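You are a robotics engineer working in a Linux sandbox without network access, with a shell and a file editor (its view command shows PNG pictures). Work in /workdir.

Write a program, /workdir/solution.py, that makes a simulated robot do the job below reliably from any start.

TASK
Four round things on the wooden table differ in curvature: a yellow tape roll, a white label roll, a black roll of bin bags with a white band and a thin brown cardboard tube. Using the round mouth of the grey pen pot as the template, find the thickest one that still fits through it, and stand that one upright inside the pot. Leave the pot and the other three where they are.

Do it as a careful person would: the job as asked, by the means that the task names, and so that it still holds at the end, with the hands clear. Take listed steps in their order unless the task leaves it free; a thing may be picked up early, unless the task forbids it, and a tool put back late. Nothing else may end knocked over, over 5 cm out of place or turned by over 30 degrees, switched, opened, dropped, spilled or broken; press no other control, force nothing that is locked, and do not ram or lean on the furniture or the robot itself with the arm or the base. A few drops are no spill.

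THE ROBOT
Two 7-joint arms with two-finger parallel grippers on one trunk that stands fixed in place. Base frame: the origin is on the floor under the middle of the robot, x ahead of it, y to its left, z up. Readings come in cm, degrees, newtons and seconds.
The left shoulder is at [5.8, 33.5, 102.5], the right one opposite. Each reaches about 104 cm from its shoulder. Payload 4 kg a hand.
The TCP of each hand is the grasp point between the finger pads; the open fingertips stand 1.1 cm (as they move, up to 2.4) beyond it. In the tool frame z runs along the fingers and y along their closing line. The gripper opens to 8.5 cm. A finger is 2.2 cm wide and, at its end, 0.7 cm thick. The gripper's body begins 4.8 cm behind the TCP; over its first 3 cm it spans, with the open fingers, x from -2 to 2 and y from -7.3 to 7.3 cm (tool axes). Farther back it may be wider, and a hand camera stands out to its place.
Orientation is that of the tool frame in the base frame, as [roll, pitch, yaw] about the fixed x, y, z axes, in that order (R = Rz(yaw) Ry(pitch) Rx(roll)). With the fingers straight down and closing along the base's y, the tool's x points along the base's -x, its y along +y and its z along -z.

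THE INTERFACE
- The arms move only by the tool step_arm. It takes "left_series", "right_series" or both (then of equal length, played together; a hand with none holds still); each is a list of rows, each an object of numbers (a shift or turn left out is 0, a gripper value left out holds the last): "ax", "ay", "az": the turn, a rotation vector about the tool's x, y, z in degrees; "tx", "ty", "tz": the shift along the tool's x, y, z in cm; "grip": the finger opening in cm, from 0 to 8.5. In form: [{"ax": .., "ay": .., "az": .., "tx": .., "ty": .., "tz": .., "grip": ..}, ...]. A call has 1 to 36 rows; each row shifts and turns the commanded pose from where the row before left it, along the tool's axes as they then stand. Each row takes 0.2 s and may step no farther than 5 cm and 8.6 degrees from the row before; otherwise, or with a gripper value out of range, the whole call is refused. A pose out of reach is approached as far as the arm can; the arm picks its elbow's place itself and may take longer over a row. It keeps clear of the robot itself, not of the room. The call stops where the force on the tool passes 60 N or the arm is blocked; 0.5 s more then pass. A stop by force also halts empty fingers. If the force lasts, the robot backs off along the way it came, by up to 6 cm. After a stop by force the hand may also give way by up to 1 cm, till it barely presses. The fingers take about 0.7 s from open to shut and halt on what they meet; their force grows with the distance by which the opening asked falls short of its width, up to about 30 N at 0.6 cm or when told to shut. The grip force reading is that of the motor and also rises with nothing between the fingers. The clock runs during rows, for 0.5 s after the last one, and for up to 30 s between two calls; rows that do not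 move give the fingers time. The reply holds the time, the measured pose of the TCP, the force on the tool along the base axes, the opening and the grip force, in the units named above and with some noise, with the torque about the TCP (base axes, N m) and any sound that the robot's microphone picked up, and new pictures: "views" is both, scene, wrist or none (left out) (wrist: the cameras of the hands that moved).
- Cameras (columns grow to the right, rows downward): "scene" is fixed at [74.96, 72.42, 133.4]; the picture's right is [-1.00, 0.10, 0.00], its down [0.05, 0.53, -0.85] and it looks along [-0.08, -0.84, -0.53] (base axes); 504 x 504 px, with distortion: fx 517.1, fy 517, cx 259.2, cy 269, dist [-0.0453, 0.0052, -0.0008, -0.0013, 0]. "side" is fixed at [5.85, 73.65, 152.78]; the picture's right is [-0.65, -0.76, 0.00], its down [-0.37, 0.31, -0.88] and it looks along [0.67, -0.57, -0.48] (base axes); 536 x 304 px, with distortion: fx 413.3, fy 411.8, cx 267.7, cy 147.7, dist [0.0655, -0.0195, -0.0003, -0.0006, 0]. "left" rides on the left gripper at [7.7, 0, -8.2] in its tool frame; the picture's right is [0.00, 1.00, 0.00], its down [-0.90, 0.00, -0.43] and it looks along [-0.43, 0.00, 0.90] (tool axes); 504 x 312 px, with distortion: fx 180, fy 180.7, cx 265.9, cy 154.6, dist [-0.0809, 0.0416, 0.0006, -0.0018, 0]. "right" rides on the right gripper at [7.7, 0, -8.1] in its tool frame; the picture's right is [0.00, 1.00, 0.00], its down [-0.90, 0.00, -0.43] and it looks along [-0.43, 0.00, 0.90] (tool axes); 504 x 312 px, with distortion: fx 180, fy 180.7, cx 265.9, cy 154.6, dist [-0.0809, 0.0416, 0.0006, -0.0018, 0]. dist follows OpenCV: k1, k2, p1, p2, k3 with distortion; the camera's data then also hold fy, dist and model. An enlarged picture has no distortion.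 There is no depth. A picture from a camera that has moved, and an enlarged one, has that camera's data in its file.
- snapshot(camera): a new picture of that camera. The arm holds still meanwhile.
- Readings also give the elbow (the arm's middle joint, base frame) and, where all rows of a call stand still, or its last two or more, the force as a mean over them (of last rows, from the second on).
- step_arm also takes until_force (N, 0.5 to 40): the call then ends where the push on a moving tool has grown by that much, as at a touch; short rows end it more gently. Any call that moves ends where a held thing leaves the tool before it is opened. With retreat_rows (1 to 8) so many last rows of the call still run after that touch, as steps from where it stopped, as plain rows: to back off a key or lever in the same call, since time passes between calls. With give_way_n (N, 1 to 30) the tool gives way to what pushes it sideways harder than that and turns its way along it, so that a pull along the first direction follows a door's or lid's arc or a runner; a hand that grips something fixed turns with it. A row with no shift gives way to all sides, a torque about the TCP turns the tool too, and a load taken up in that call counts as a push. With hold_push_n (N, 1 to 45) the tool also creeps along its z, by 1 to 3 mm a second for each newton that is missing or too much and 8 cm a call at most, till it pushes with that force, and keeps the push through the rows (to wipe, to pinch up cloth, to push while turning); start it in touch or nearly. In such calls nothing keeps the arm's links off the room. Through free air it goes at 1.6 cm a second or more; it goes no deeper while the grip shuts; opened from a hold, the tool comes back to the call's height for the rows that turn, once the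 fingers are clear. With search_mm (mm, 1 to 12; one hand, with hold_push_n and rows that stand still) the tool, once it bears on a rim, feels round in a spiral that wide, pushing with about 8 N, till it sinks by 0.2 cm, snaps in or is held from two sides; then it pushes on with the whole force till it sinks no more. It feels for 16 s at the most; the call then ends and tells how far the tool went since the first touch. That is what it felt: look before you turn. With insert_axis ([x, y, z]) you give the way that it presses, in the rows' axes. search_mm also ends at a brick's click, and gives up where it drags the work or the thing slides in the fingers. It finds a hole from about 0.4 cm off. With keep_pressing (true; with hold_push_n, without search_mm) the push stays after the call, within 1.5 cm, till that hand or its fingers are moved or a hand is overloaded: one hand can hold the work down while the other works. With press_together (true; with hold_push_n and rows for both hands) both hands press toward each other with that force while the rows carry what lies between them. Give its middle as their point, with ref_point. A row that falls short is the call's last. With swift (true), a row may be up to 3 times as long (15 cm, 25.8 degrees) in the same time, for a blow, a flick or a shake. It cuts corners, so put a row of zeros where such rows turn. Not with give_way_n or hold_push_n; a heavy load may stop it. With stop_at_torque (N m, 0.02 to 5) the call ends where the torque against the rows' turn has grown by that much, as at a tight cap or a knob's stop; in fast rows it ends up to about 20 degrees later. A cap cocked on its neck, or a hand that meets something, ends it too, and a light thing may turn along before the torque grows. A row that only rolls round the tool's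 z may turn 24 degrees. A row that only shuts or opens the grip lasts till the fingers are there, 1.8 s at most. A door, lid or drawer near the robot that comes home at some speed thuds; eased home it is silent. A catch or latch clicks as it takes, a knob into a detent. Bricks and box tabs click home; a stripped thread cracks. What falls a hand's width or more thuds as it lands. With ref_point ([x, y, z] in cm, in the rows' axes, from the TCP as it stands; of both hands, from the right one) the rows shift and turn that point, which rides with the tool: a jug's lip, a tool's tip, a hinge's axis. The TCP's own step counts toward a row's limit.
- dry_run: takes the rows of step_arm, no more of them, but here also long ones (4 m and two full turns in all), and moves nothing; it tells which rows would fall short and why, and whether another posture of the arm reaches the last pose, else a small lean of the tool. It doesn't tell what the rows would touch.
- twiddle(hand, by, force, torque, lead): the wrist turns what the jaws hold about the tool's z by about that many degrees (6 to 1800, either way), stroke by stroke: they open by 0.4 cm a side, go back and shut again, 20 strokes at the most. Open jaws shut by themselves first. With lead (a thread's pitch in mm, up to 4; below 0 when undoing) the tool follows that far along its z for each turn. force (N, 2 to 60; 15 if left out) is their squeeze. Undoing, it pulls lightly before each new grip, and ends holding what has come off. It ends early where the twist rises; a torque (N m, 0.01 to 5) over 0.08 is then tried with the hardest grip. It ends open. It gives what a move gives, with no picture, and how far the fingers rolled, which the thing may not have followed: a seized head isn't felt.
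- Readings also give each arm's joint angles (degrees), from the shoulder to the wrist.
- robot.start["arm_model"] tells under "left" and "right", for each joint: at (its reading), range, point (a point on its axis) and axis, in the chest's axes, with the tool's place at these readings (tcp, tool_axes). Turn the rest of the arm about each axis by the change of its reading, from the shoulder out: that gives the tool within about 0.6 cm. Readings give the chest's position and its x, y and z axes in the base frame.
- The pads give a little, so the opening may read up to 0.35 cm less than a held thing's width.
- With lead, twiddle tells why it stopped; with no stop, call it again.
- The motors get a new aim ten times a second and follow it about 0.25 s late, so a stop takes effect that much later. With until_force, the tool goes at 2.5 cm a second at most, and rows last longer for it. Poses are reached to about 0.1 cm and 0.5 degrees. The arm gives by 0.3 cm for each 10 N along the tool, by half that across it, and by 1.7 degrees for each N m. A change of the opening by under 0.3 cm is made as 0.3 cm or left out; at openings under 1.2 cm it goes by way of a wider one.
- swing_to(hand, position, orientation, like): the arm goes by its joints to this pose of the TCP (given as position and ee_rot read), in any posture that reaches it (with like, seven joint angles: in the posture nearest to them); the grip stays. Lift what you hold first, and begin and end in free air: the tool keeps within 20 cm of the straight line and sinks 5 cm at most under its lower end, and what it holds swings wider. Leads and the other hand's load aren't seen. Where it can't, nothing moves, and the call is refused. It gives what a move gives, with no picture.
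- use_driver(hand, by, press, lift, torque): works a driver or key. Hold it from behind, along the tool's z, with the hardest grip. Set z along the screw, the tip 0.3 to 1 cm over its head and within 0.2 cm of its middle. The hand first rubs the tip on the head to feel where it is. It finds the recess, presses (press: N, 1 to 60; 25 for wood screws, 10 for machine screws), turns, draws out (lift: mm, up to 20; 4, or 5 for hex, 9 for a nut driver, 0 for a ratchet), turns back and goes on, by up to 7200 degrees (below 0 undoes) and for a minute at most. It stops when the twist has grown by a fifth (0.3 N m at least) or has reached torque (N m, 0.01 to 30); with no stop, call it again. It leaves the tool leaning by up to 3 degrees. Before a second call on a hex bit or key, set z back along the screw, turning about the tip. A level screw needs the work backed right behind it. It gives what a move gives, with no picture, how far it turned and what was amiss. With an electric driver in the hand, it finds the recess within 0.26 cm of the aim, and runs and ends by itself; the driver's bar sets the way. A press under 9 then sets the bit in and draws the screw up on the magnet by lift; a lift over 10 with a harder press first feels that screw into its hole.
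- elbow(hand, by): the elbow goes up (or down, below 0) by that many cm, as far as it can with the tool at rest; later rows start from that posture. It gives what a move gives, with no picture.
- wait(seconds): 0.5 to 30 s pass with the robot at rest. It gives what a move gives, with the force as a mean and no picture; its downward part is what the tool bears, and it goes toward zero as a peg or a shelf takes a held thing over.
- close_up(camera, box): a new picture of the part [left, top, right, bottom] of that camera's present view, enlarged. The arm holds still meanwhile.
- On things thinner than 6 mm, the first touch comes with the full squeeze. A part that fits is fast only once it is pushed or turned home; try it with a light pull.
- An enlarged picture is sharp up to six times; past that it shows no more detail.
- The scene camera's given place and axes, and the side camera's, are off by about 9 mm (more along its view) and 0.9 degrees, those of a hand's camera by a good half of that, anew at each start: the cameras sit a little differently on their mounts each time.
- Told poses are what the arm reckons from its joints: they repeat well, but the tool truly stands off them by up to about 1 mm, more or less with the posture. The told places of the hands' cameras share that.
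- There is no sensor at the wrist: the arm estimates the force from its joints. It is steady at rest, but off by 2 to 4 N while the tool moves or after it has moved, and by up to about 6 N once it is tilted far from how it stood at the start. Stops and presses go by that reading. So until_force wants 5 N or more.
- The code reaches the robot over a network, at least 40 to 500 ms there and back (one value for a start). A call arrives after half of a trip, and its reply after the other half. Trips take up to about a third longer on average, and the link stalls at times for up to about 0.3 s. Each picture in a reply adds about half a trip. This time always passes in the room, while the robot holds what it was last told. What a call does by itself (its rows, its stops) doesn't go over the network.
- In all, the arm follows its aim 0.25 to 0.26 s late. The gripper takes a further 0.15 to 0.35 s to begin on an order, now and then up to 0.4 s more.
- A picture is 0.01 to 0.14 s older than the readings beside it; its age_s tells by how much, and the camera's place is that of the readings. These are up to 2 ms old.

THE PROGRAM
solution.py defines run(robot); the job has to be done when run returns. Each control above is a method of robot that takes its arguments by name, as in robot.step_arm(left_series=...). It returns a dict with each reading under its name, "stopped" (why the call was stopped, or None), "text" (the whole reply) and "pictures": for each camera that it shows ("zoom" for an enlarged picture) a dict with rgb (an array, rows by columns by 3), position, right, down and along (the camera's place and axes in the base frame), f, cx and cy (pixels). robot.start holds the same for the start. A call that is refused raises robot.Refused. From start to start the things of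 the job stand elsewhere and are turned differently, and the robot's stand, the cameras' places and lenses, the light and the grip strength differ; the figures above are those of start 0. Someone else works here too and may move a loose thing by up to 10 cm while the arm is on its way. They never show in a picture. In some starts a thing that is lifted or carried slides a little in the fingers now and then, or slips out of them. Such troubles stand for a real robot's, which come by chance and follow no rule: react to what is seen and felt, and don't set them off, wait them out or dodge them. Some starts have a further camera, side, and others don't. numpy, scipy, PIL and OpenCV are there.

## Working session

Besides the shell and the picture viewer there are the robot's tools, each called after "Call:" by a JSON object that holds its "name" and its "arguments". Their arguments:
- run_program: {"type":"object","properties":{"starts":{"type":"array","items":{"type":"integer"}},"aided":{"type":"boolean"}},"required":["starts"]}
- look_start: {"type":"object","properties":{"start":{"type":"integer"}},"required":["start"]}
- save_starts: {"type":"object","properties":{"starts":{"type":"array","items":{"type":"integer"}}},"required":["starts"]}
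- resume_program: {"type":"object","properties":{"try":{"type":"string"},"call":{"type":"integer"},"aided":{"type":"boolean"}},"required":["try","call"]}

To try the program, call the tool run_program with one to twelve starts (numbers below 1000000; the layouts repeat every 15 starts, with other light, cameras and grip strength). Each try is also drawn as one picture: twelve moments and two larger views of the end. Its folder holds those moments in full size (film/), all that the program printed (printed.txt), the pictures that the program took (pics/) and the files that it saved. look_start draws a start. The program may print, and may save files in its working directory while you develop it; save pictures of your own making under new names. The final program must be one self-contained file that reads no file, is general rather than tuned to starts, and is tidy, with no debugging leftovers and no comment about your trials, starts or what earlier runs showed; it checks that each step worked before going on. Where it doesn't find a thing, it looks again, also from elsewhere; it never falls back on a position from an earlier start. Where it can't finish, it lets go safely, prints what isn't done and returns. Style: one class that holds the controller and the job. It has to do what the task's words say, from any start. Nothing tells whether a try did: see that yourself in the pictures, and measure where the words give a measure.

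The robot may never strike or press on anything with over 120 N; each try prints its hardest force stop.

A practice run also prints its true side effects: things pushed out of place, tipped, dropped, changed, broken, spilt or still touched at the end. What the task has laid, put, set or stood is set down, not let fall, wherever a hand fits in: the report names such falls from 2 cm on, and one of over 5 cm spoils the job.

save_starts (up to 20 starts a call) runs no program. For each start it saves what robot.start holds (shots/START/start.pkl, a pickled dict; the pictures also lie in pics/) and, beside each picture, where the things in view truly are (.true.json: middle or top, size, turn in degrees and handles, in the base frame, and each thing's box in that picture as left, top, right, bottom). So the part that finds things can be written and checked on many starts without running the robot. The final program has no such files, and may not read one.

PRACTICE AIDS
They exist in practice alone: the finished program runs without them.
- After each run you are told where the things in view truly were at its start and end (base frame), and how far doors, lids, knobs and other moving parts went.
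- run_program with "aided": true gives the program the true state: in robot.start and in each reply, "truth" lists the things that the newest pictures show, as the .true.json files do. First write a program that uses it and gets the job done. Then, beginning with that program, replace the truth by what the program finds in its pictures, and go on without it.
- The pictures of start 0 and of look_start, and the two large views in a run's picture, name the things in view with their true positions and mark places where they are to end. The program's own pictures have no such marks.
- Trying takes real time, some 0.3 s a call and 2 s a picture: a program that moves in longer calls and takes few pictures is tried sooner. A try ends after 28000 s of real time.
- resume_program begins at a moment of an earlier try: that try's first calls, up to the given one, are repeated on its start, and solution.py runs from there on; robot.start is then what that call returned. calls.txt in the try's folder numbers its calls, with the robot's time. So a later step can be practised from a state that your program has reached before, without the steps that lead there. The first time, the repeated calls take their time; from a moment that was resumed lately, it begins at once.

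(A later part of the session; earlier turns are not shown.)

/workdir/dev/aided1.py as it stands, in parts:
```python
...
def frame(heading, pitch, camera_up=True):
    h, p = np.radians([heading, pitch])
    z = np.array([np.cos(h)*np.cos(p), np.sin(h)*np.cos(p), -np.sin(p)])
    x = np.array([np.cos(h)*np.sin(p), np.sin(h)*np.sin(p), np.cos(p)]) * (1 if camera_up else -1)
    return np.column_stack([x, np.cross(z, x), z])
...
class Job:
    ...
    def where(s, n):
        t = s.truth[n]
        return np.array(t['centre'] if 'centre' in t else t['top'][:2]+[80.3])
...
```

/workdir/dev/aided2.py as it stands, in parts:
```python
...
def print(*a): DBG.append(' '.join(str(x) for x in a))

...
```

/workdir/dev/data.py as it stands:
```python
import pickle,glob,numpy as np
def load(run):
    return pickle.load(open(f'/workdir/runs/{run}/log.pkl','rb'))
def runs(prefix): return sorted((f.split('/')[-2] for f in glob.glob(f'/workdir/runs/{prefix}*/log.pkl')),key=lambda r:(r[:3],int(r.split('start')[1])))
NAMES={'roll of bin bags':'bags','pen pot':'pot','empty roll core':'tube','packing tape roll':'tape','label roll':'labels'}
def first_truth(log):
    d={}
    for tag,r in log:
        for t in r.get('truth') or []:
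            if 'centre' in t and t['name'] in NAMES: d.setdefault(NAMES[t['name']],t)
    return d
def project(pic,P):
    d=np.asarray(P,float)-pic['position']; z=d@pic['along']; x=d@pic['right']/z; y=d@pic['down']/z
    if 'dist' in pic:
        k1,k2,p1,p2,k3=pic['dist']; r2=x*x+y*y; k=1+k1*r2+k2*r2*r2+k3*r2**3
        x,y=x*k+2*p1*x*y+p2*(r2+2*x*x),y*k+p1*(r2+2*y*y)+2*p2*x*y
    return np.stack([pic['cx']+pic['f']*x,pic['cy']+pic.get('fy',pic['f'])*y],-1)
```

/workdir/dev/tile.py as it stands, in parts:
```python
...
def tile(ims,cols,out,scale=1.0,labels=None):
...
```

View /workdir/dev/t.png

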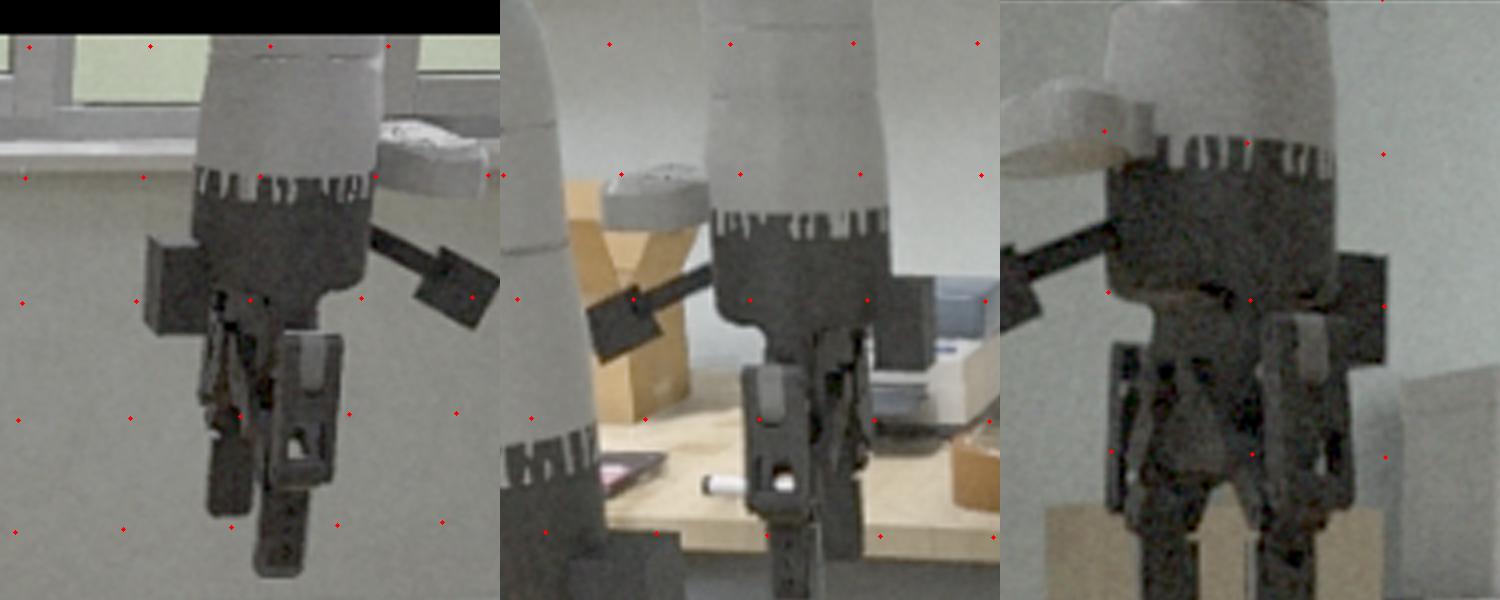

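```bash
cd /workdir; mkdir -p src; cat > src/a_head.py <<'E'
"""Stand the thickest round thing that fits through the pen pot's mouth upright in the pot.

Both hand cameras measure the mouth and the four things by fitting cylinders to their outlines.
One hand then takes the chosen thing near its upper end while the other hand's camera watches
it, so that a slide in the fingers is corrected and a dropped thing is found and taken again.
Lengths are in cm, angles in degrees, places in the base frame.
"""
import itertools
from types import SimpleNamespace as Record

import cv2
import numpy as np
from scipy import ndimage
from scipy.spatial.transform import Rotation

UP = np.array([0.0, 0.0, 1.0])
SIDE = {"left": 1, "right": -1}
OTHER = {"left": "right", "right": "left"}

# How the things look. The rough radius and length only shape the search; both are measured.
# "tint" is how far a thing's colour stands off the wood's.
KINDS = {
    "bags": Record(name="roll of bin bags", radius=2.5, length=19.0, tint=0.8, bevel=0.15),
    "labels": Record(name="label roll", radius=4.0, length=8.0, tint=0.9, bevel=0.0),
    "pot": Record(name="pen pot", radius=4.0, length=10.0, tint=0.6, bevel=0.0),
    "tape": Record(name="tape roll", radius=5.5, length=5.0, tint=0.2, bevel=0.0),
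    "tube": Record(name="cardboard tube", radius=1.5, length=8.0, tint=0.35, bevel=0.0),
}
BAND = (-0.2, 0.2)          # the white band's edges, in lengths from the middle of the bag roll
USUAL_TABLE_HEIGHT = 75.0   # where the search for the table top begins


# ---------------------------------------------------------------------------- geometry

def unit(vector):
    return vector / np.maximum(np.linalg.norm(vector, axis=-1, keepdims=True), 1e-9)


def ramp(values, zero, one):
    return np.clip((values - zero) / (one - zero), 0.0, 1.0)


def wrap(degrees):
    return (degrees + 180.0) % 360.0 - 180.0


def turn(axis, degrees):
    return Rotation.from_rotvec(np.radians(degrees) * unit(np.asarray(axis, float))).as_matrix()


def direction(heading, rise=0.0):
    heading, rise = np.radians([heading, rise])
    return np.array([np.cos(heading) * np.cos(rise), np.sin(heading) * np.cos(rise), np.sin(rise)])


def tool_axes(heading, pitch, camera_on_top=True):
    """Tool axes with the fingers `pitch` below the horizon and a level closing line."""
    z = direction(heading, -pitch)
    x = direction(heading, 90.0 - pitch) * (1 if camera_on_top else -1)
    return np.column_stack([x, np.cross(z, x), z])


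def across(axis):
    """Two unit vectors square to an axis and to each other."""
    first = unit(np.cross(axis, UP if abs(axis[2]) < 0.9 else [1.0, 0.0, 0.0]))
    return first, np.cross(axis, first)


def changed(record, **fields):
    return Record(**{**vars(record), **fields})


def tilt(body):
    return np.degrees(np.arccos(min(1.0, abs(body.axis[2]))))


def foot(body):
    return body.centre - body.axis * body.length / 2


def half_height(body):
    return abs(body.axis[2]) * body.length / 2 + np.hypot(*body.axis[:2]) * body.radius


def hand_boxes(opening):
    """The hand as boxes (low corner, high corner) in the tool frame; the camera comes last."""
    half = opening / 2
    tip = 1.1 + np.interp(opening, [0.0, 5.0, 7.0, 8.5], [1.3, 1.0, 0.55, 0.0])
    boxes = []
    for sign in (1, -1):
        for x, y, z in ((1.1, (half, half + 0.8), (tip - 3.8, tip)),
                        (2.0, (half - 0.5, half + 3.1), (-9.0, tip - 3.8))):
            low, high = sorted(sign * np.array(y))
            boxes.append([[-x, low, z[0]], [x, high, z[1]]])
    boxes += [[[-2.0, -4.3, -9.5], [2.0, 4.3, -4.8]],
              [[-3.9, -4.0, -34.0], [3.9, 4.0, -9.5]],
              [[-5.8, -2.0, -12.0], [-2.0, 2.0, -8.0]],
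              [[3.8, -4.7, -17.5], [8.6, 4.7, -13.8]],
              [[4.0, -1.8, -13.0], [10.0, 1.8, -7.8]]]
    return np.array(boxes)


E
cat > src/b_vision.py <<'E'
# ---------------------------------------------------------------------------- pictures

def make_view(picture, hand, hands):
    """A picture with its camera and its colours relative to the wood; None if it shows no wood."""
    rgb = cv2.GaussianBlur(picture["rgb"].astype(np.float32), (0, 0), 0.8)
    red, green, blue = np.moveaxis(rgb, -1, 0)
    pale = 2 * blue / (red + green + 1)
    wood = (pale < 0.3) & (red > 30) & (green < 0.85 * red)
    if wood.sum() < 400:
        return None
    tone = np.median(rgb[wood], axis=0)
    tint = (blue - red * tone[2] / tone[0] + 0.5 * (green - red * tone[1] / tone[0])) / tone[0]
    return Record(
        hand=hand, hands=hands, position=np.array(picture["position"], float),
        axes=unit(np.array([picture["right"], picture["down"], picture["along"]], float)),
        focal=np.array([picture["f"], picture.get("fy", picture["f"])]),
        middle=np.array([picture["cx"], picture["cy"]]),
        dist=np.array(picture.get("dist", np.zeros(5)), float), size=np.array(red.shape[::-1]),
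        pale=pale - np.median(pale[wood]), light=red / tone[0], tint=tint)


def remounted(view, fix):
    """The view with its camera shifted (cm) and turned (degrees) along its own axes."""
    axes = Rotation.from_rotvec(np.radians(fix[3:])).as_matrix().T @ view.axes
    return changed(view, position=view.position + fix[:3] @ view.axes, axes=axes)


def project(view, points):
    local = (points - view.position) @ view.axes.T
    depth = np.maximum(local[..., 2], 0.5)
    x, y = local[..., 0] / depth, local[..., 1] / depth
    k1, k2, p1, p2, k3 = view.dist
    r2 = np.minimum(x * x + y * y, 4.0)
    gain = 1 + r2 * (k1 + r2 * (k2 + r2 * k3))
    bent = [x * gain + 2 * p1 * x * y + p2 * (r2 + 2 * x * x),
            y * gain + 2 * p2 * x * y + p1 * (r2 + 2 * y * y)]
    return np.stack(bent, axis=-1) * view.focal + view.middle


def sample(image, pixels):
    return ndimage.map_coordinates(image, [pixels[..., 1], pixels[..., 0]], order=1, mode="nearest")


def in_picture(view, pixels):
    return np.all((pixels > 2) & (pixels < view.size - 3), axis=-1)


def in_sight(view, points):
    """Which points lie in the picture with neither hand in front of them."""
    seen = in_picture(view, project(view, points))
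    for hand, (position, axes, opening) in view.hands.items():
        boxes = hand_boxes(opening)[:-1 if hand == view.hand else None] + [[-0.3], [0.3]]
        eye = (view.position - position) @ axes
        rays = (points - view.position) @ axes + 1e-9
        reach = (boxes - eye)[None] / rays[:, None, None]
        enter, leave = reach.min(axis=2).max(axis=-1), reach.max(axis=2).min(axis=-1)
        seen &= ~np.any((enter < leave) & (leave > 0) & (enter < 1), axis=1)
    return seen


def surface_points(body, eye, angles, heights, radii):
    """Points on a cylinder, with angles (radians) counted from the side that faces the eye."""
    toward = eye - body.centre
    front = unit(toward - (toward @ body.axis)[..., None] * body.axis)[..., None, :]
    ring = np.cos(angles)[:, None] * front + np.sin(angles)[:, None] * np.cross(body.axis, front)
    return body.centre[..., None, :] + np.outer(heights * body.length, body.axis) + radii[:, None] * ring


def skin(body, rings=2):
    """Points all round a cylinder."""
    angles, heights = np.meshgrid(np.arange(16) * np.pi / 8, np.linspace(-0.5, 0.5, rings))
    return surface_points(body, body.centre + across(body.axis)[0], angles.ravel(), heights.ravel(),
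                          np.full(angles.size, body.radius))


# ---------------------------------------------------------------------------- coarse search

def colour_classes(view):
    """How well each pixel suits each material, from 0 to 1."""
    lit = ramp(view.light, 0.33, 0.5)
    wood = ramp(view.pale, 0.16, 0.08) * ramp(view.light, 0.25, 0.4)
    solid = cv2.morphologyEx((wood > 0.5).astype(np.uint8), cv2.MORPH_OPEN, np.ones((5, 5)))
    parts, count = ndimage.label(solid)
    table = np.zeros(wood.shape, np.float32)
    if count:
        rows, columns = np.nonzero(parts == 1 + np.argmax(np.bincount(parts.ravel())[1:]))
        cv2.fillConvexPoly(table, cv2.convexHull(np.column_stack([columns, rows])), 1.0)
    return {
        "table": table,
        "wood": wood,
        "black": ramp(view.light, 0.5, 0.3),
        "white": ramp(view.pale, 0.35, 0.6) * ramp(view.tint, 0.25, 0.7),
        "bright": ramp(view.pale, 0.4, 0.6) * ramp(view.tint, 0.2, 1.4),
        "grey": ramp(view.pale, 0.5, 0.75) * lit,
        "mesh": ramp(view.pale, 0.05, 0.25) * lit,
        "yellow": ramp(view.tint, 0.05, 0.15) * ramp(view.pale, 0.5, 0.35) * lit,
        "card": ramp(view.pale, 0.15, 0.35) * ramp(view.pale, 0.85, 0.65) * ramp(view.light, 0.25, 0.45),
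    }


def pattern(kind):
    """Patches that show a kind: (material, angles, heights in lengths, distance in radii)."""
    front, wide, ring = (-30, 0, 30), (-50, -25, 0, 25, 50), range(0, 360, 45)
    ground = ("wood", (-90, -45, 0, 45, 90), (-0.5,), 1.4)
    return {
        "bags": [("black", front, (-0.42, -0.3), 1), ("white", front, (-0.1, 0, 0.1), 1),
                 ("black", front, (0.3, 0.42), 1), ("wood", (-90, 90), (-0.35, 0, 0.35), 1.6)],
        "labels": [("bright", wide, (-0.3, 0, 0.3), 1), ("bright", ring, (0.5,), 0.65), ground],
        "pot": [("grey", ring, (-0.46,), 0.6), ("mesh", ring, (0.5,), 0.85), ground],
        "tape": [("yellow", wide, (-0.2, 0.2), 1), ("yellow", ring, (0.5,), 0.87),
                 ("card", (150, 180, 210), (0.2,), 0.7), ground],
        "tube": [("card", (0,), (-0.35, -0.15, 0, 0.15, 0.35), 1), ("wood", (-90,), (-0.3, 0, 0.3), 2),
                 ("wood", (90,), (-0.3, 0, 0.3), 2), ("wood", (0,), (-0.8, 0.8), 0)],
    }[kind]


def likeness(body, view, classes):
    """How much the view looks like the body, for each of its centres."""
    scores = []
    for material, angles, heights, distance in pattern(body.kind):
        angles, heights = (grid.ravel() for grid in np.meshgrid(np.radians(angles), heights))
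        radii = np.full(len(angles), distance * body.radius)
        pixels = project(view, surface_points(body, view.position, angles, heights, radii))
        scores.append(np.mean(sample(classes[material], pixels) * in_picture(view, pixels), axis=-1))
    return np.prod(np.array(scores) + 0.01, axis=0) ** (1 / len(scores))


def search(shape, axes, views, classes, table):
    """The place on the table and the axis at which the views look most like the shape."""
    x, y = np.meshgrid(np.arange(40.0, 130.0), np.arange(-80.0, 80.0), indexing="ij")
    spots = np.stack([x, y, np.full_like(x, table)], axis=-1)
    on_table = np.zeros(x.shape, bool)
    for view, colours in zip(views, classes):
        pixels = project(view, spots)
        on_table |= (sample(colours["table"], pixels) > 0.5) & in_picture(view, pixels)
    best, best_score = None, 0.0
    for axis in axes:
        body = changed(shape, axis=axis)
        centres = spots + UP * half_height(body)
        total = np.zeros(x.shape)
        for view, colours in zip(views, classes):
            chosen = on_table & (sample(colours["near a thing"], project(view, centres)) > 0.5)
            score = np.zeros(x.shape)
            score[chosen] = likeness(changed(body, centre=centres[chosen]), view, colours)
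            total += (0.3 * score + 0.7 * ndimage.maximum_filter(score, 3)) / len(views)
        index = np.unravel_index(np.argmax(total), total.shape)
        if total[index] > best_score:
            best, best_score = changed(body, centre=centres[index]), total[index]
    return best, best_score


def spot_things(views, shapes, table):
    """Rough poses of the things that the wide views show."""
    classes = [colour_classes(view) for view in views]
    for view, colours in zip(views, classes):
        colours["near a thing"] = ndimage.maximum_filter(ramp(view.tint, 0.15, 0.35), 11)
    lying = [direction(heading) for heading in range(0, 180, 10)]
    leaning = [direction(heading, rise) for heading in range(0, 360, 15) for rise in (20, 40, 60, 78)]
    found = {}
    for kind, shape in shapes.items():
        body, score = search(shape, lying if kind == "tube" else [UP], views, classes, table)
        if kind == "bags" and score < 0.8:
            fallen, fallen_score = search(shape, lying + leaning, views, classes, table)
            if fallen_score > score + 0.08:
                body, score = fallen, fallen_score
        if score < 0.3:
            continue
        found[kind] = changed(body, score=score)
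        for view, colours in zip(views, classes):
            hull = cv2.convexHull(project(view, skin(body)).round().astype(np.int32))
            for material in ("bright", "grey", "mesh", "yellow", "card"):
                cv2.fillConvexPoly(colours[material], hull, 0.2)
            cv2.fillConvexPoly(colours["wood"], hull, 0.7)
    return found


# ---------------------------------------------------------------------------- outline fit

def outline(body, eye):
    """Where a cylinder's edges show from the eye: angles, heights, radial insets and edge types."""
    toward = eye - body.centre
    along = toward @ body.axis
    half = np.arccos(min(0.99, body.radius / np.linalg.norm(toward - along * body.axis)))
    banded = body.kind == "bags"
    rows = []
    for sign in (1, -1):
        for height in np.linspace(-0.46, 0.46, int(body.length * 1.3)):
            rows.append((sign * half, height, 0.0, False, banded and not BAND[0] < height < BAND[1]))
        face_shows = sign * along > body.length / 2
        start, stop = (half, 2 * np.pi - half) if face_shows else (-half, half)
        for angle in np.linspace(start, stop, int(body.radius * 5) + 4)[1:-1]:
            rows.append((angle, sign * 0.5, KINDS[body.kind].bevel, True, banded))
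    if banded:
        rows += [(angle, height, 0.0, True, False)
                 for height in BAND for angle in np.linspace(-0.7 * half, 0.7 * half, 8)]
    angles, heights, insets, on_arc, black = (np.array(column) for column in zip(*rows))
    return Record(angles=angles, heights=heights, insets=insets, on_arc=on_arc, black=black)


def edge_points(body, eye, edges):
    return surface_points(body, eye, edges.angles, edges.heights, body.radius - edges.insets)


def trace(body, view, slack, play):
    """Find the body's outline in a view, shifted by up to `slack` and each point by `play` more."""
    edges = outline(body, view.position)
    points = edge_points(body, view.position, edges)
    seen = in_sight(view, points)
    if seen.sum() < 12:
        return None
    pixels = project(view, points)
    ahead = changed(edges, angles=edges.angles + 0.01 * edges.on_arc,
                    heights=edges.heights + 0.01 * ~edges.on_arc)
    tangents = unit(project(view, edge_points(body, view.position, ahead)) - pixels)
    outward = np.where(edges.on_arc[:, None], np.outer(edges.heights, body.axis) * 0.1,
                       0.1 * (points - body.centre - np.outer(edges.heights * body.length, body.axis)))
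    normals = tangents[:, ::-1] * [1, -1]
    normals *= np.sign(np.sum(normals * (project(view, points + outward) - pixels), axis=1))[:, None]
    scale = view.focal[0] / np.maximum((points - view.position) @ view.axes[2], 3.0)
    images = ramp(view.tint, 0.03, KINDS[body.kind].tint), ramp(view.light, 0.7, 0.25)

    def step(spots):
        """How clearly the body ends at spots [point, candidate, pixel]."""
        total = 0.0
        for out, weight in ((-2.5, 0.5), (-1, 0.5), (1, -0.45), (2.5, -0.35), (5, -0.2)):
            for aside in (-2, 2):
                at = spots + (out * normals + aside * tangents)[:, None]
                value = np.empty(at.shape[:2])
                for image, chosen in zip(images, (~edges.black, edges.black)):
                    value[chosen] = sample(image, at[chosen])
                total = total + weight / 2 * value
        return total * in_picture(view, spots)

    if slack:
        span = slack * np.median(scale[seen])
        line = np.linspace(-span, span, 2 * int(min(span / 2, 14)) + 3)
        shifts = np.array(list(itertools.product(line, line)))
        shifts = shifts * (scale / np.median(scale[seen]))[:, None, None]
        pixels = pixels + shifts[:, np.argmax(np.maximum(step(pixels[:, None] + shifts), 0)[seen].sum(axis=0))]
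    offsets = np.outer(np.maximum(play * scale, 2.5), np.linspace(-1, 1, 41))
    response = step(pixels[:, None] + offsets[..., None] * normals[:, None])
    peak = np.argmax(response * (1 - 0.2 * np.linspace(-1, 1, 41) ** 2), axis=1)
    rows = np.arange(len(peak))
    good = seen & (response[rows, peak] > 0.3) & (peak > 0) & (peak < 40)
    if good.sum() < 10:
        return None
    found = pixels + offsets[rows, peak][:, None] * normals
    noise = np.hypot(0.8, 0.05 * scale) * np.where((body.kind == "pot") & ~edges.on_arc, 4.0, 1.0)
    return Record(edges=Record(**{key: value[good] for key, value in vars(edges).items()}),
                  pixels=found[good], normals=normals[good], noise=noise[good], expected=seen.sum())


def misfit(body, view, traced):
    """Distances between the body's outline and the traced one, in units of their noise."""
    pixels = project(view, edge_points(body, view.position, traced.edges))
    return np.sum((pixels - traced.pixels) * traced.normals, axis=1) / traced.noise


def nudged(body, step):
    """The body after a step: three shifts, two tilts, radius and length."""
    first, second = across(body.axis)
    return changed(body, centre=body.centre + step[:3], radius=body.radius + step[5],
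                   axis=unit(body.axis + step[3] * first + step[4] * second), length=body.length + step[6])


def solve(terms, size):
    """Gauss-Newton on terms (indices of the unknowns, residual function, whether it has outliers)."""
    unknowns = np.zeros(size)
    for _ in range(6):
        normal, gradient = 1e-6 * np.eye(size), np.zeros(size)
        for indices, residual, robust in terms:
            values = residual(unknowns[indices])
            slopes = np.array([residual(unknowns[indices] + 1e-4 * row) - values
                               for row in np.eye(len(indices))]) / 1e-4
            weights = 0.3 / (1 + (values / 1.5) ** 2) if robust else np.ones(len(values))
            normal[np.ix_(indices, indices)] += (slopes * weights) @ slopes.T
            gradient[indices] += (slopes * weights) @ values
        unknowns -= np.linalg.solve(normal, gradient)
    return unknowns


def resting(body, level, upright):
    """Residuals that keep a body standing or lying flat on a level."""
    lean = body.axis[:2] if upright else body.axis[2:]
    return np.r_[lean / 0.002, (body.centre[2] - level - (body.length / 2 if upright else body.radius)) / 0.03]


def agreement(body, view):
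    """The share of the body's visible outline that the view confirms."""
    traced = trace(body, view, 0, 0.3)
    return 0.0 if traced is None else np.sum(np.abs(misfit(body, view, traced)) < 2.5) / traced.expected


def fit_pose(guess, views, slack, level=None, lean=0.3):
    """Fit a measured body to views; it rests on `level`, or else may tilt by about `lean` radians."""
    body, upright = guess, tilt(guess) < 45
    for shift, play in ((slack, 0.9), (0.5, 0.6), (0, 0.4), (0, 0.25)):
        def moved(step, start=body):
            return nudged(start, np.r_[step, 0, 0])

        def prior(step):
            near = np.r_[(moved(step).centre - guess.centre) / 3.0, (moved(step).axis - guess.axis) / lean]
            return near if level is None else np.r_[near, resting(moved(step), level, upright)]

        terms = [(np.arange(5), prior, False)]
        for view in views:
            traced = trace(body, view, shift, play)
            if traced:
                terms.append((np.arange(5), lambda step, v=view, t=traced: misfit(moved(step), v, t), True))
        body = moved(solve(terms, 5))
    return body


def fit_scene(bodies, sightings, table):
    """Fit the resting bodies' poses and sizes, the table's height and both camera mounts together.

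    `sightings` are pairs of a key of `bodies` and a view as its camera told it.
    """
    bodies, fixes = dict(bodies), {hand: np.zeros(6) for hand in SIDE}
    mount = {hand: 1 + 6 * number + np.arange(6) for number, hand in enumerate(SIDE)}
    place = {key: 13 + 7 * number + np.arange(7) for number, key in enumerate(bodies)}
    for shift, play in ((2.5, 0.9), (1.0, 0.6), (0, 0.4), (0, 0.25)):
        terms = [(np.array([0]), lambda step: step / 5.0, False)]
        for hand in SIDE:
            terms.append((mount[hand], lambda step, h=hand: (fixes[h] + step) / 0.3, False))
        for key, body in bodies.items():
            terms.append((place[key], lambda step: step / [3, 3, 3, 0.3, 0.3, 0.5, 1], False))
            terms.append((np.r_[place[key], 0], lambda step, b=body:
                          resting(nudged(b, step), table + step[7], tilt(b) < 45), False))
        for key, view in sightings:
            traced = trace(bodies[key], remounted(view, fixes[view.hand]), shift, play)
            if traced:
                terms.append((np.r_[place[key], mount[view.hand]], lambda step, b=bodies[key], v=view, t=traced:
                              misfit(nudged(b, step), remounted(v, fixes[v.hand] + step[7:]), t), True))
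        step = solve(terms, 13 + 7 * len(bodies))
        bodies = {key: nudged(body, step[place[key]]) for key, body in bodies.items()}
        fixes = {hand: fixes[hand] + step[mount[hand]] for hand in SIDE}
        table += step[0]
    return bodies, fixes, table


E
cat > dev/build.sh <<'E'
#!/bin/sh
cd /workdir; cat src/[a-z]_*.py > dev/sol.py
E
chmod +x dev/build.sh; dev/build.sh
cat > dev/t_spot.py <<'E'
import sys,time; sys.path.insert(0,'/workdir/dev')
from data import load,runs,first_truth
from sol import *
np.set_printoptions(precision=2,suppress=True,linewidth=170)
def views_of(log):
    last={}; out=[]; nz=0
    for tag,r in log:
        last={**last,**r}
        hands={h:(np.array(last[h+'_position']),Rotation.from_euler('xyz',last[h+'_ee_rot'],degrees=True).as_matrix(),last[h+'_width']) for h in SIDE}
        for c,p in r.get('pictures',{}).items():
            if c in('scene','side'): continue
            h=min(SIDE,key=lambda h:np.linalg.norm(hands[h][0]-p['position']))
            out.append((tag,make_view(p,h,hands),p,r))
    return out
shapes={k:Record(kind=k,radius=v.radius,length=v.length) for k,v in KINDS.items()}
if __name__=='__main__':
  for run in runs(sys.argv[1]):
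    log=load(run); T=first_truth(log); V=views_of(log)
    t=time.time(); F=spot_things([v for tag,v,p,r in V if tag=='survey'],shapes,75.)
    print(run,'%.1fs'%(time.time()-t),*[f"{k} {b.score:.2f} {np.linalg.norm(b.centre-T[k]['centre']) if k in T else -1:.1f} |" for k,b in F.items()])
    S=[]
    for tag,v,p,r in V:
        for k in {'zoom pen pot':['pot'],'zoom roll of bin bags':['bags'],'zoom empty roll core':['tube'],'zoom back':['tape','labels']}.get(tag,[]): S.append((k,v))
    t=time.time(); B,fx,tab=fit_scene(F,S,75.)
    print('     %.1fs table %.2f'%(time.time()-t,tab),*[f"{k} {2*b.radius:.2f}x{b.length:.2f} {b.centre[:2]-T[k]['centre'][:2] if k in T else ''}" for k,b in B.items()])
    print('     ',np.array([agreement(B[k],remounted(v,fx[v.hand])) for k,v in S]))
E
python3 dev/t_spot.py 005
```

```text
005_start1 0.4s bags 0.88 0.5 | labels 0.86 0.6 | pot 1.01 0.4 | tape 0.93 0.3 | tube 1.01 0.5 |
     0.8s table 75.57 bags 5.15x18.70 [ 0.13 -0.32] labels 8.20x7.81 [-0.31 -0.32] pot 8.11x9.61 [-0.2  -0.17] tape 10.68x4.64 [-0.2  -0.39] tube 3.03x7.88 [-0.07 -0.19]
      [0.88 0.86 1.   0.79 1.   1.   0.95 1.   0.97 1.  ]
005_start6 0.4s bags 0.97 1.7 | labels 0.80 0.8 | pot 1.00 1.2 | tape 0.67 3.4 | tube 1.01 1.7 |
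     0.8s table 75.28 bags 5.17x18.81 [0.51 0.11] labels 8.26x7.94 [0.68 0.06] pot 8.12x9.78 [0.6  0.11] tape 10.77x4.75 [0.71 0.19] tube 3.08x7.96 [0.49 0.07]
      [0.91 0.97 0.95 0.4  0.88 1.   0.98 1.   1.   1.  ]
005_start7 0.4s bags 0.97 1.3 | labels 0.93 1.2 | pot 1.00 1.4 | tape 0.85 1.2 | tube 1.01 0.9 |
     0.8s table 75.37 bags 5.13x18.63 [-0.2   0.25] labels 8.22x7.83 [-0.21  0.55] pot 8.12x9.63 [0.   0.55] tape 10.69x4.65 [-0.3   0.42] tube 3.07x7.90 [-0.08  0.37]
      [0.85 0.96 0.97 0.82 0.98 1.   0.98 1.   1.   1.  ]
005_start8 0.4s bags 0.95 0.7 | labels 0.82 0.7 | pot 1.00 0.7 | tape 0.91 0.8 | tube 1.01 0.5 |
     0.8s table 75.48 bags 5.17x18.95 [-0.18  0.23] labels 8.26x7.90 [-0.1  -0.19] pot 8.15x9.76 [-0.18 -0.2 ] tape 10.78x4.73 [-0.08 -0.03] tube 3.07x7.95 [-0.3   0.02]
      [0.84 0.91 0.74 0.76 0.95 0.99 0.91 0.97 1.   1.  ]
005_start9 0.4s bags 0.92 1.2 | labels 0.89 0.9 | pot 1.01 0.5 | tape 0.80 0.9 | tube 0.99 1.8 |
     0.8s table 75.45 bags 5.17x18.88 [0.16 0.19] labels 8.26x7.91 [0.25 0.25] pot 8.13x9.84 [ 0.08 -0.03] tape 10.86x4.66 [0.26 0.27] tube 3.10x7.94 [-0.03  0.1 ]
      [0.84 0.97 0.95 0.77 0.98 0.96 0.96 0.92 0.66 1.  ]
005_start10 0.4s bags 0.98 1.1 | labels 0.88 0.6 | pot 1.01 0.4 | tape 0.93 1.3 | tube 1.01 0.6 |
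     0.8s table 74.65 bags 5.25x18.98 [0.43 0.78] labels 8.36x7.98 [0.91 0.47] pot 8.23x9.82 [0.67 0.29] tape 10.90x4.74 [0.89 0.68] tube 3.12x8.04 [0.41 0.47]
      [0.9  0.86 1.   0.83 1.   0.99 0.97 1.   1.   1.  ]
005_start11 0.4s bags 0.96 1.2 | labels 0.79 2.5 | pot 0.86 1.9 | tape 0.88 -1.0 | tube 0.99 2.1 |
     0.8s table 75.45 bags 5.29x18.70 [ 0.62 -0.47] labels 8.30x7.96 [ 0.96 -0.91] pot 8.19x9.74 [ 0.46 -0.68] tape 10.86x4.71  tube 2.98x8.00 [ 0.62 -0.62]
      [0.91 0.83 0.89 0.8  0.94 1.   0.81 0.97 0.9  1.  ]
005_start12 0.4s bags 0.95 1.2 | labels 0.81 0.8 | pot 0.99 0.4 | tape 0.77 1.7 | tube 1.01 0.6 |
     0.9s table 75.79 bags 5.17x18.75 [-0.02 -0.15] labels 8.23x7.89 [-0.13 -0.27] pot 8.11x9.71 [-0.22 -0.27] tape 10.73x4.72 [-0.02 -0.28] tube 3.08x7.94 [-0.09 -0.21]
      [0.9  0.96 1.   0.69 0.83 1.   0.98 1.   1.   1.  ]
005_start13 0.4s bags 0.97 0.9 | labels 0.73 1.1 | pot 1.00 0.5 | tape 0.88 0.3 | tube 1.00 1.2 |
     0.8s table 75.32 bags 5.10x18.69 [-0.38 -0.06] labels 8.17x7.82 [-0.51  0.12] pot 8.06x9.65 [-0.4   0.12] tape 10.67x4.62 [-0.52 -0.03] tube 3.02x7.87 [-0.38  0.04]
      [0.68 0.95 0.68 0.72 0.91 0.82 0.97 0.97 0.9  1.  ]
005_start14 0.4s bags 0.99 0.6 | labels 0.79 0.5 | pot 1.00 0.5 | tape 0.93 1.0 | tube 1.01 0.6 |
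     0.8s table 75.24 bags 5.16x18.63 [ 0.41 -0.33] labels 8.18x7.83 [ 0.28 -0.5 ] pot 8.10x9.67 [ 0.31 -0.33] tape 10.72x4.61 [ 0.35 -0.57] tube 3.01x7.91 [ 0.51 -0.43]
      [0.79 0.96 0.89 0.76 1.   1.   0.93 1.   1.   1.  ]
005_start15 0.4s bags 0.88 1.9 | labels 0.67 71.1 | pot 1.01 1.4 | tape 0.88 1.7 | tube 1.01 0.7 |
     0.7s table 74.54 bags 5.14x19.15 [ 1.48 -0.02] labels 8.00x8.02 [-34.7 -62.1] pot 8.31x9.84 [1.24 0.25] tape 11.00x4.75 [1.81 0.28] tube 3.10x8.06 [ 0.85 -0.32]
      [0.97 0.84 1.   0.66 0.   0.91 0.86 1.   0.83 0.  ]
005_start17 0.4s bags 0.91 2.1 | labels 0.80 0.8 | pot 1.01 0.6 | tape 0.79 0.7 | tube 0.97 1.4 |
     0.8s table 76.26 bags 5.11x18.66 [-0.46  0.35] labels 8.20x7.85 [-0.4   0.42] pot 8.11x9.59 [-0.09  0.4 ] tape 10.69x4.71 [-0.48  0.38] tube 3.01x7.92 [-0.23  0.14]
      [0.9  0.95 0.92 0.54 0.98 1.   0.97 1.   0.96 1.  ]
```

```bash
cd /workdir; cat > dev/draw.py <<'E'
from sol import *
def overlay(p,v,bodies,traces=True):
    im=(255*(p['rgb'][...,::-1]/255)**0.7).astype(np.uint8).copy()
    for b in bodies:
        e=outline(b,v.position); P=edge_points(b,v.position,e); s=in_sight(v,P)
        for u,k in zip(project(v,P),s): cv2.circle(im,tuple(np.round(u*4).astype(int)),4,(0,255,0) if k else (255,0,255),-1,cv2.LINE_AA,2)
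    return im
E
python3 - <<'E'
import sys; sys.path.insert(0,'dev')
from t_spot import *; from draw import overlay; from tile import tile
ims=[]
for run in ['005_start6','005_start9','005_start10','005_start13','005_start7']:
    log=load(run); T=first_truth(log); V=views_of(log)
    F=spot_things([v for tag,v,p,r in V if tag=='survey'],shapes,75.)
    S=[];Ps=[]
    for tag,v,p,r in V:
        for k in {'zoom pen pot':['pot'],'zoom roll of bin bags':['bags'],'zoom empty roll core':['tube'],'zoom back':['tape','labels']}.get(tag,[]): S.append((k,v)); Ps.append(p)
    B,fx,tab=fit_scene(F,S,75.)
    for (k,v),p in zip(S,Ps):
        v=remounted(v,fx[v.hand]); b=B[k]
        if k=='bags':
            hs=np.linspace(-.5,.5,401); pr=sample(v.tint,project(v,surface_points(b,v.position,0*hs,hs,0*hs+b.radius)))
            w=hs[pr>0.55*np.median(pr[170:230])+0.05]; print(run,'band',w.min().round(3),w[w<0.4].max().round(3))
        if k=='pot':
            ins=np.arange(-0.3,0.85,0.05); a=np.radians(np.r_[np.arange(60,121,3),-np.arange(60,121,3)])
            print((100*np.array([np.mean(sample(v.tint,project(v,surface_points(b,v.position,a,0*a+0.49,0*a+b.radius-i)))) for i in ins])).astype(int))
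            if len(ims)<4: ims.append(cv2.resize(overlay(p,v,[b])[:,100:400],None,fx=1.5,fy=1.5,interpolation=cv2.INTER_CUBIC))
tile(ims,4,'dev/t.png')
E
```

```text
[36 39 43 48 53 61 70 78 81 81 78 71 64 58 54 50 48 47 44 42 39 36 34]
005_start6 band -0.188 0.188
[ 0  3  8 18 33 49 63 72 75 75 71 65 58 52 48 45 43 41 39 36 34 34 35]
005_start6 band -0.188 0.188
[ 3  5 10 19 31 48 63 71 73 74 72 64 54 45 39 34 30 27 25 24 24 24 24]
005_start9 band -0.185 0.19
[ 2  2  4 11 24 43 60 71 75 75 71 64 57 51 46 42 39 37 36 36 36 35 34]
005_start9 band -0.188 0.185
[ 5  9 15 23 34 47 60 70 76 77 74 67 59 51 46 42 39 37 34 32 30 29 27]
005_start10 band -0.188 0.192
[ 1  3  8 16 27 40 52 62 67 68 66 60 52 45 40 36 33 31 30 29 29 29 29]
005_start10 band -0.188 0.19
[ 8 10 14 21 30 41 52 60 64 63 57 48 40 33 28 25 24 22 21 20 19 18 17]
005_start13 band -0.188 0.188
[ 2  4  8 15 26 39 52 62 67 66 60 50 40 33 29 26 25 24 24 23 23 23 23]
005_start13 band -0.185 0.188
[ 4  6 10 16 27 41 55 66 72 74 72 66 58 49 41 36 33 31 29 27 26 25 25]
005_start7 band -0.188 0.188
[-1  0  3 10 23 40 57 71 79 81 79 71 60 50 42 37 34 32 31 29 29 29 30]
005_start7 band -0.188 0.19
```

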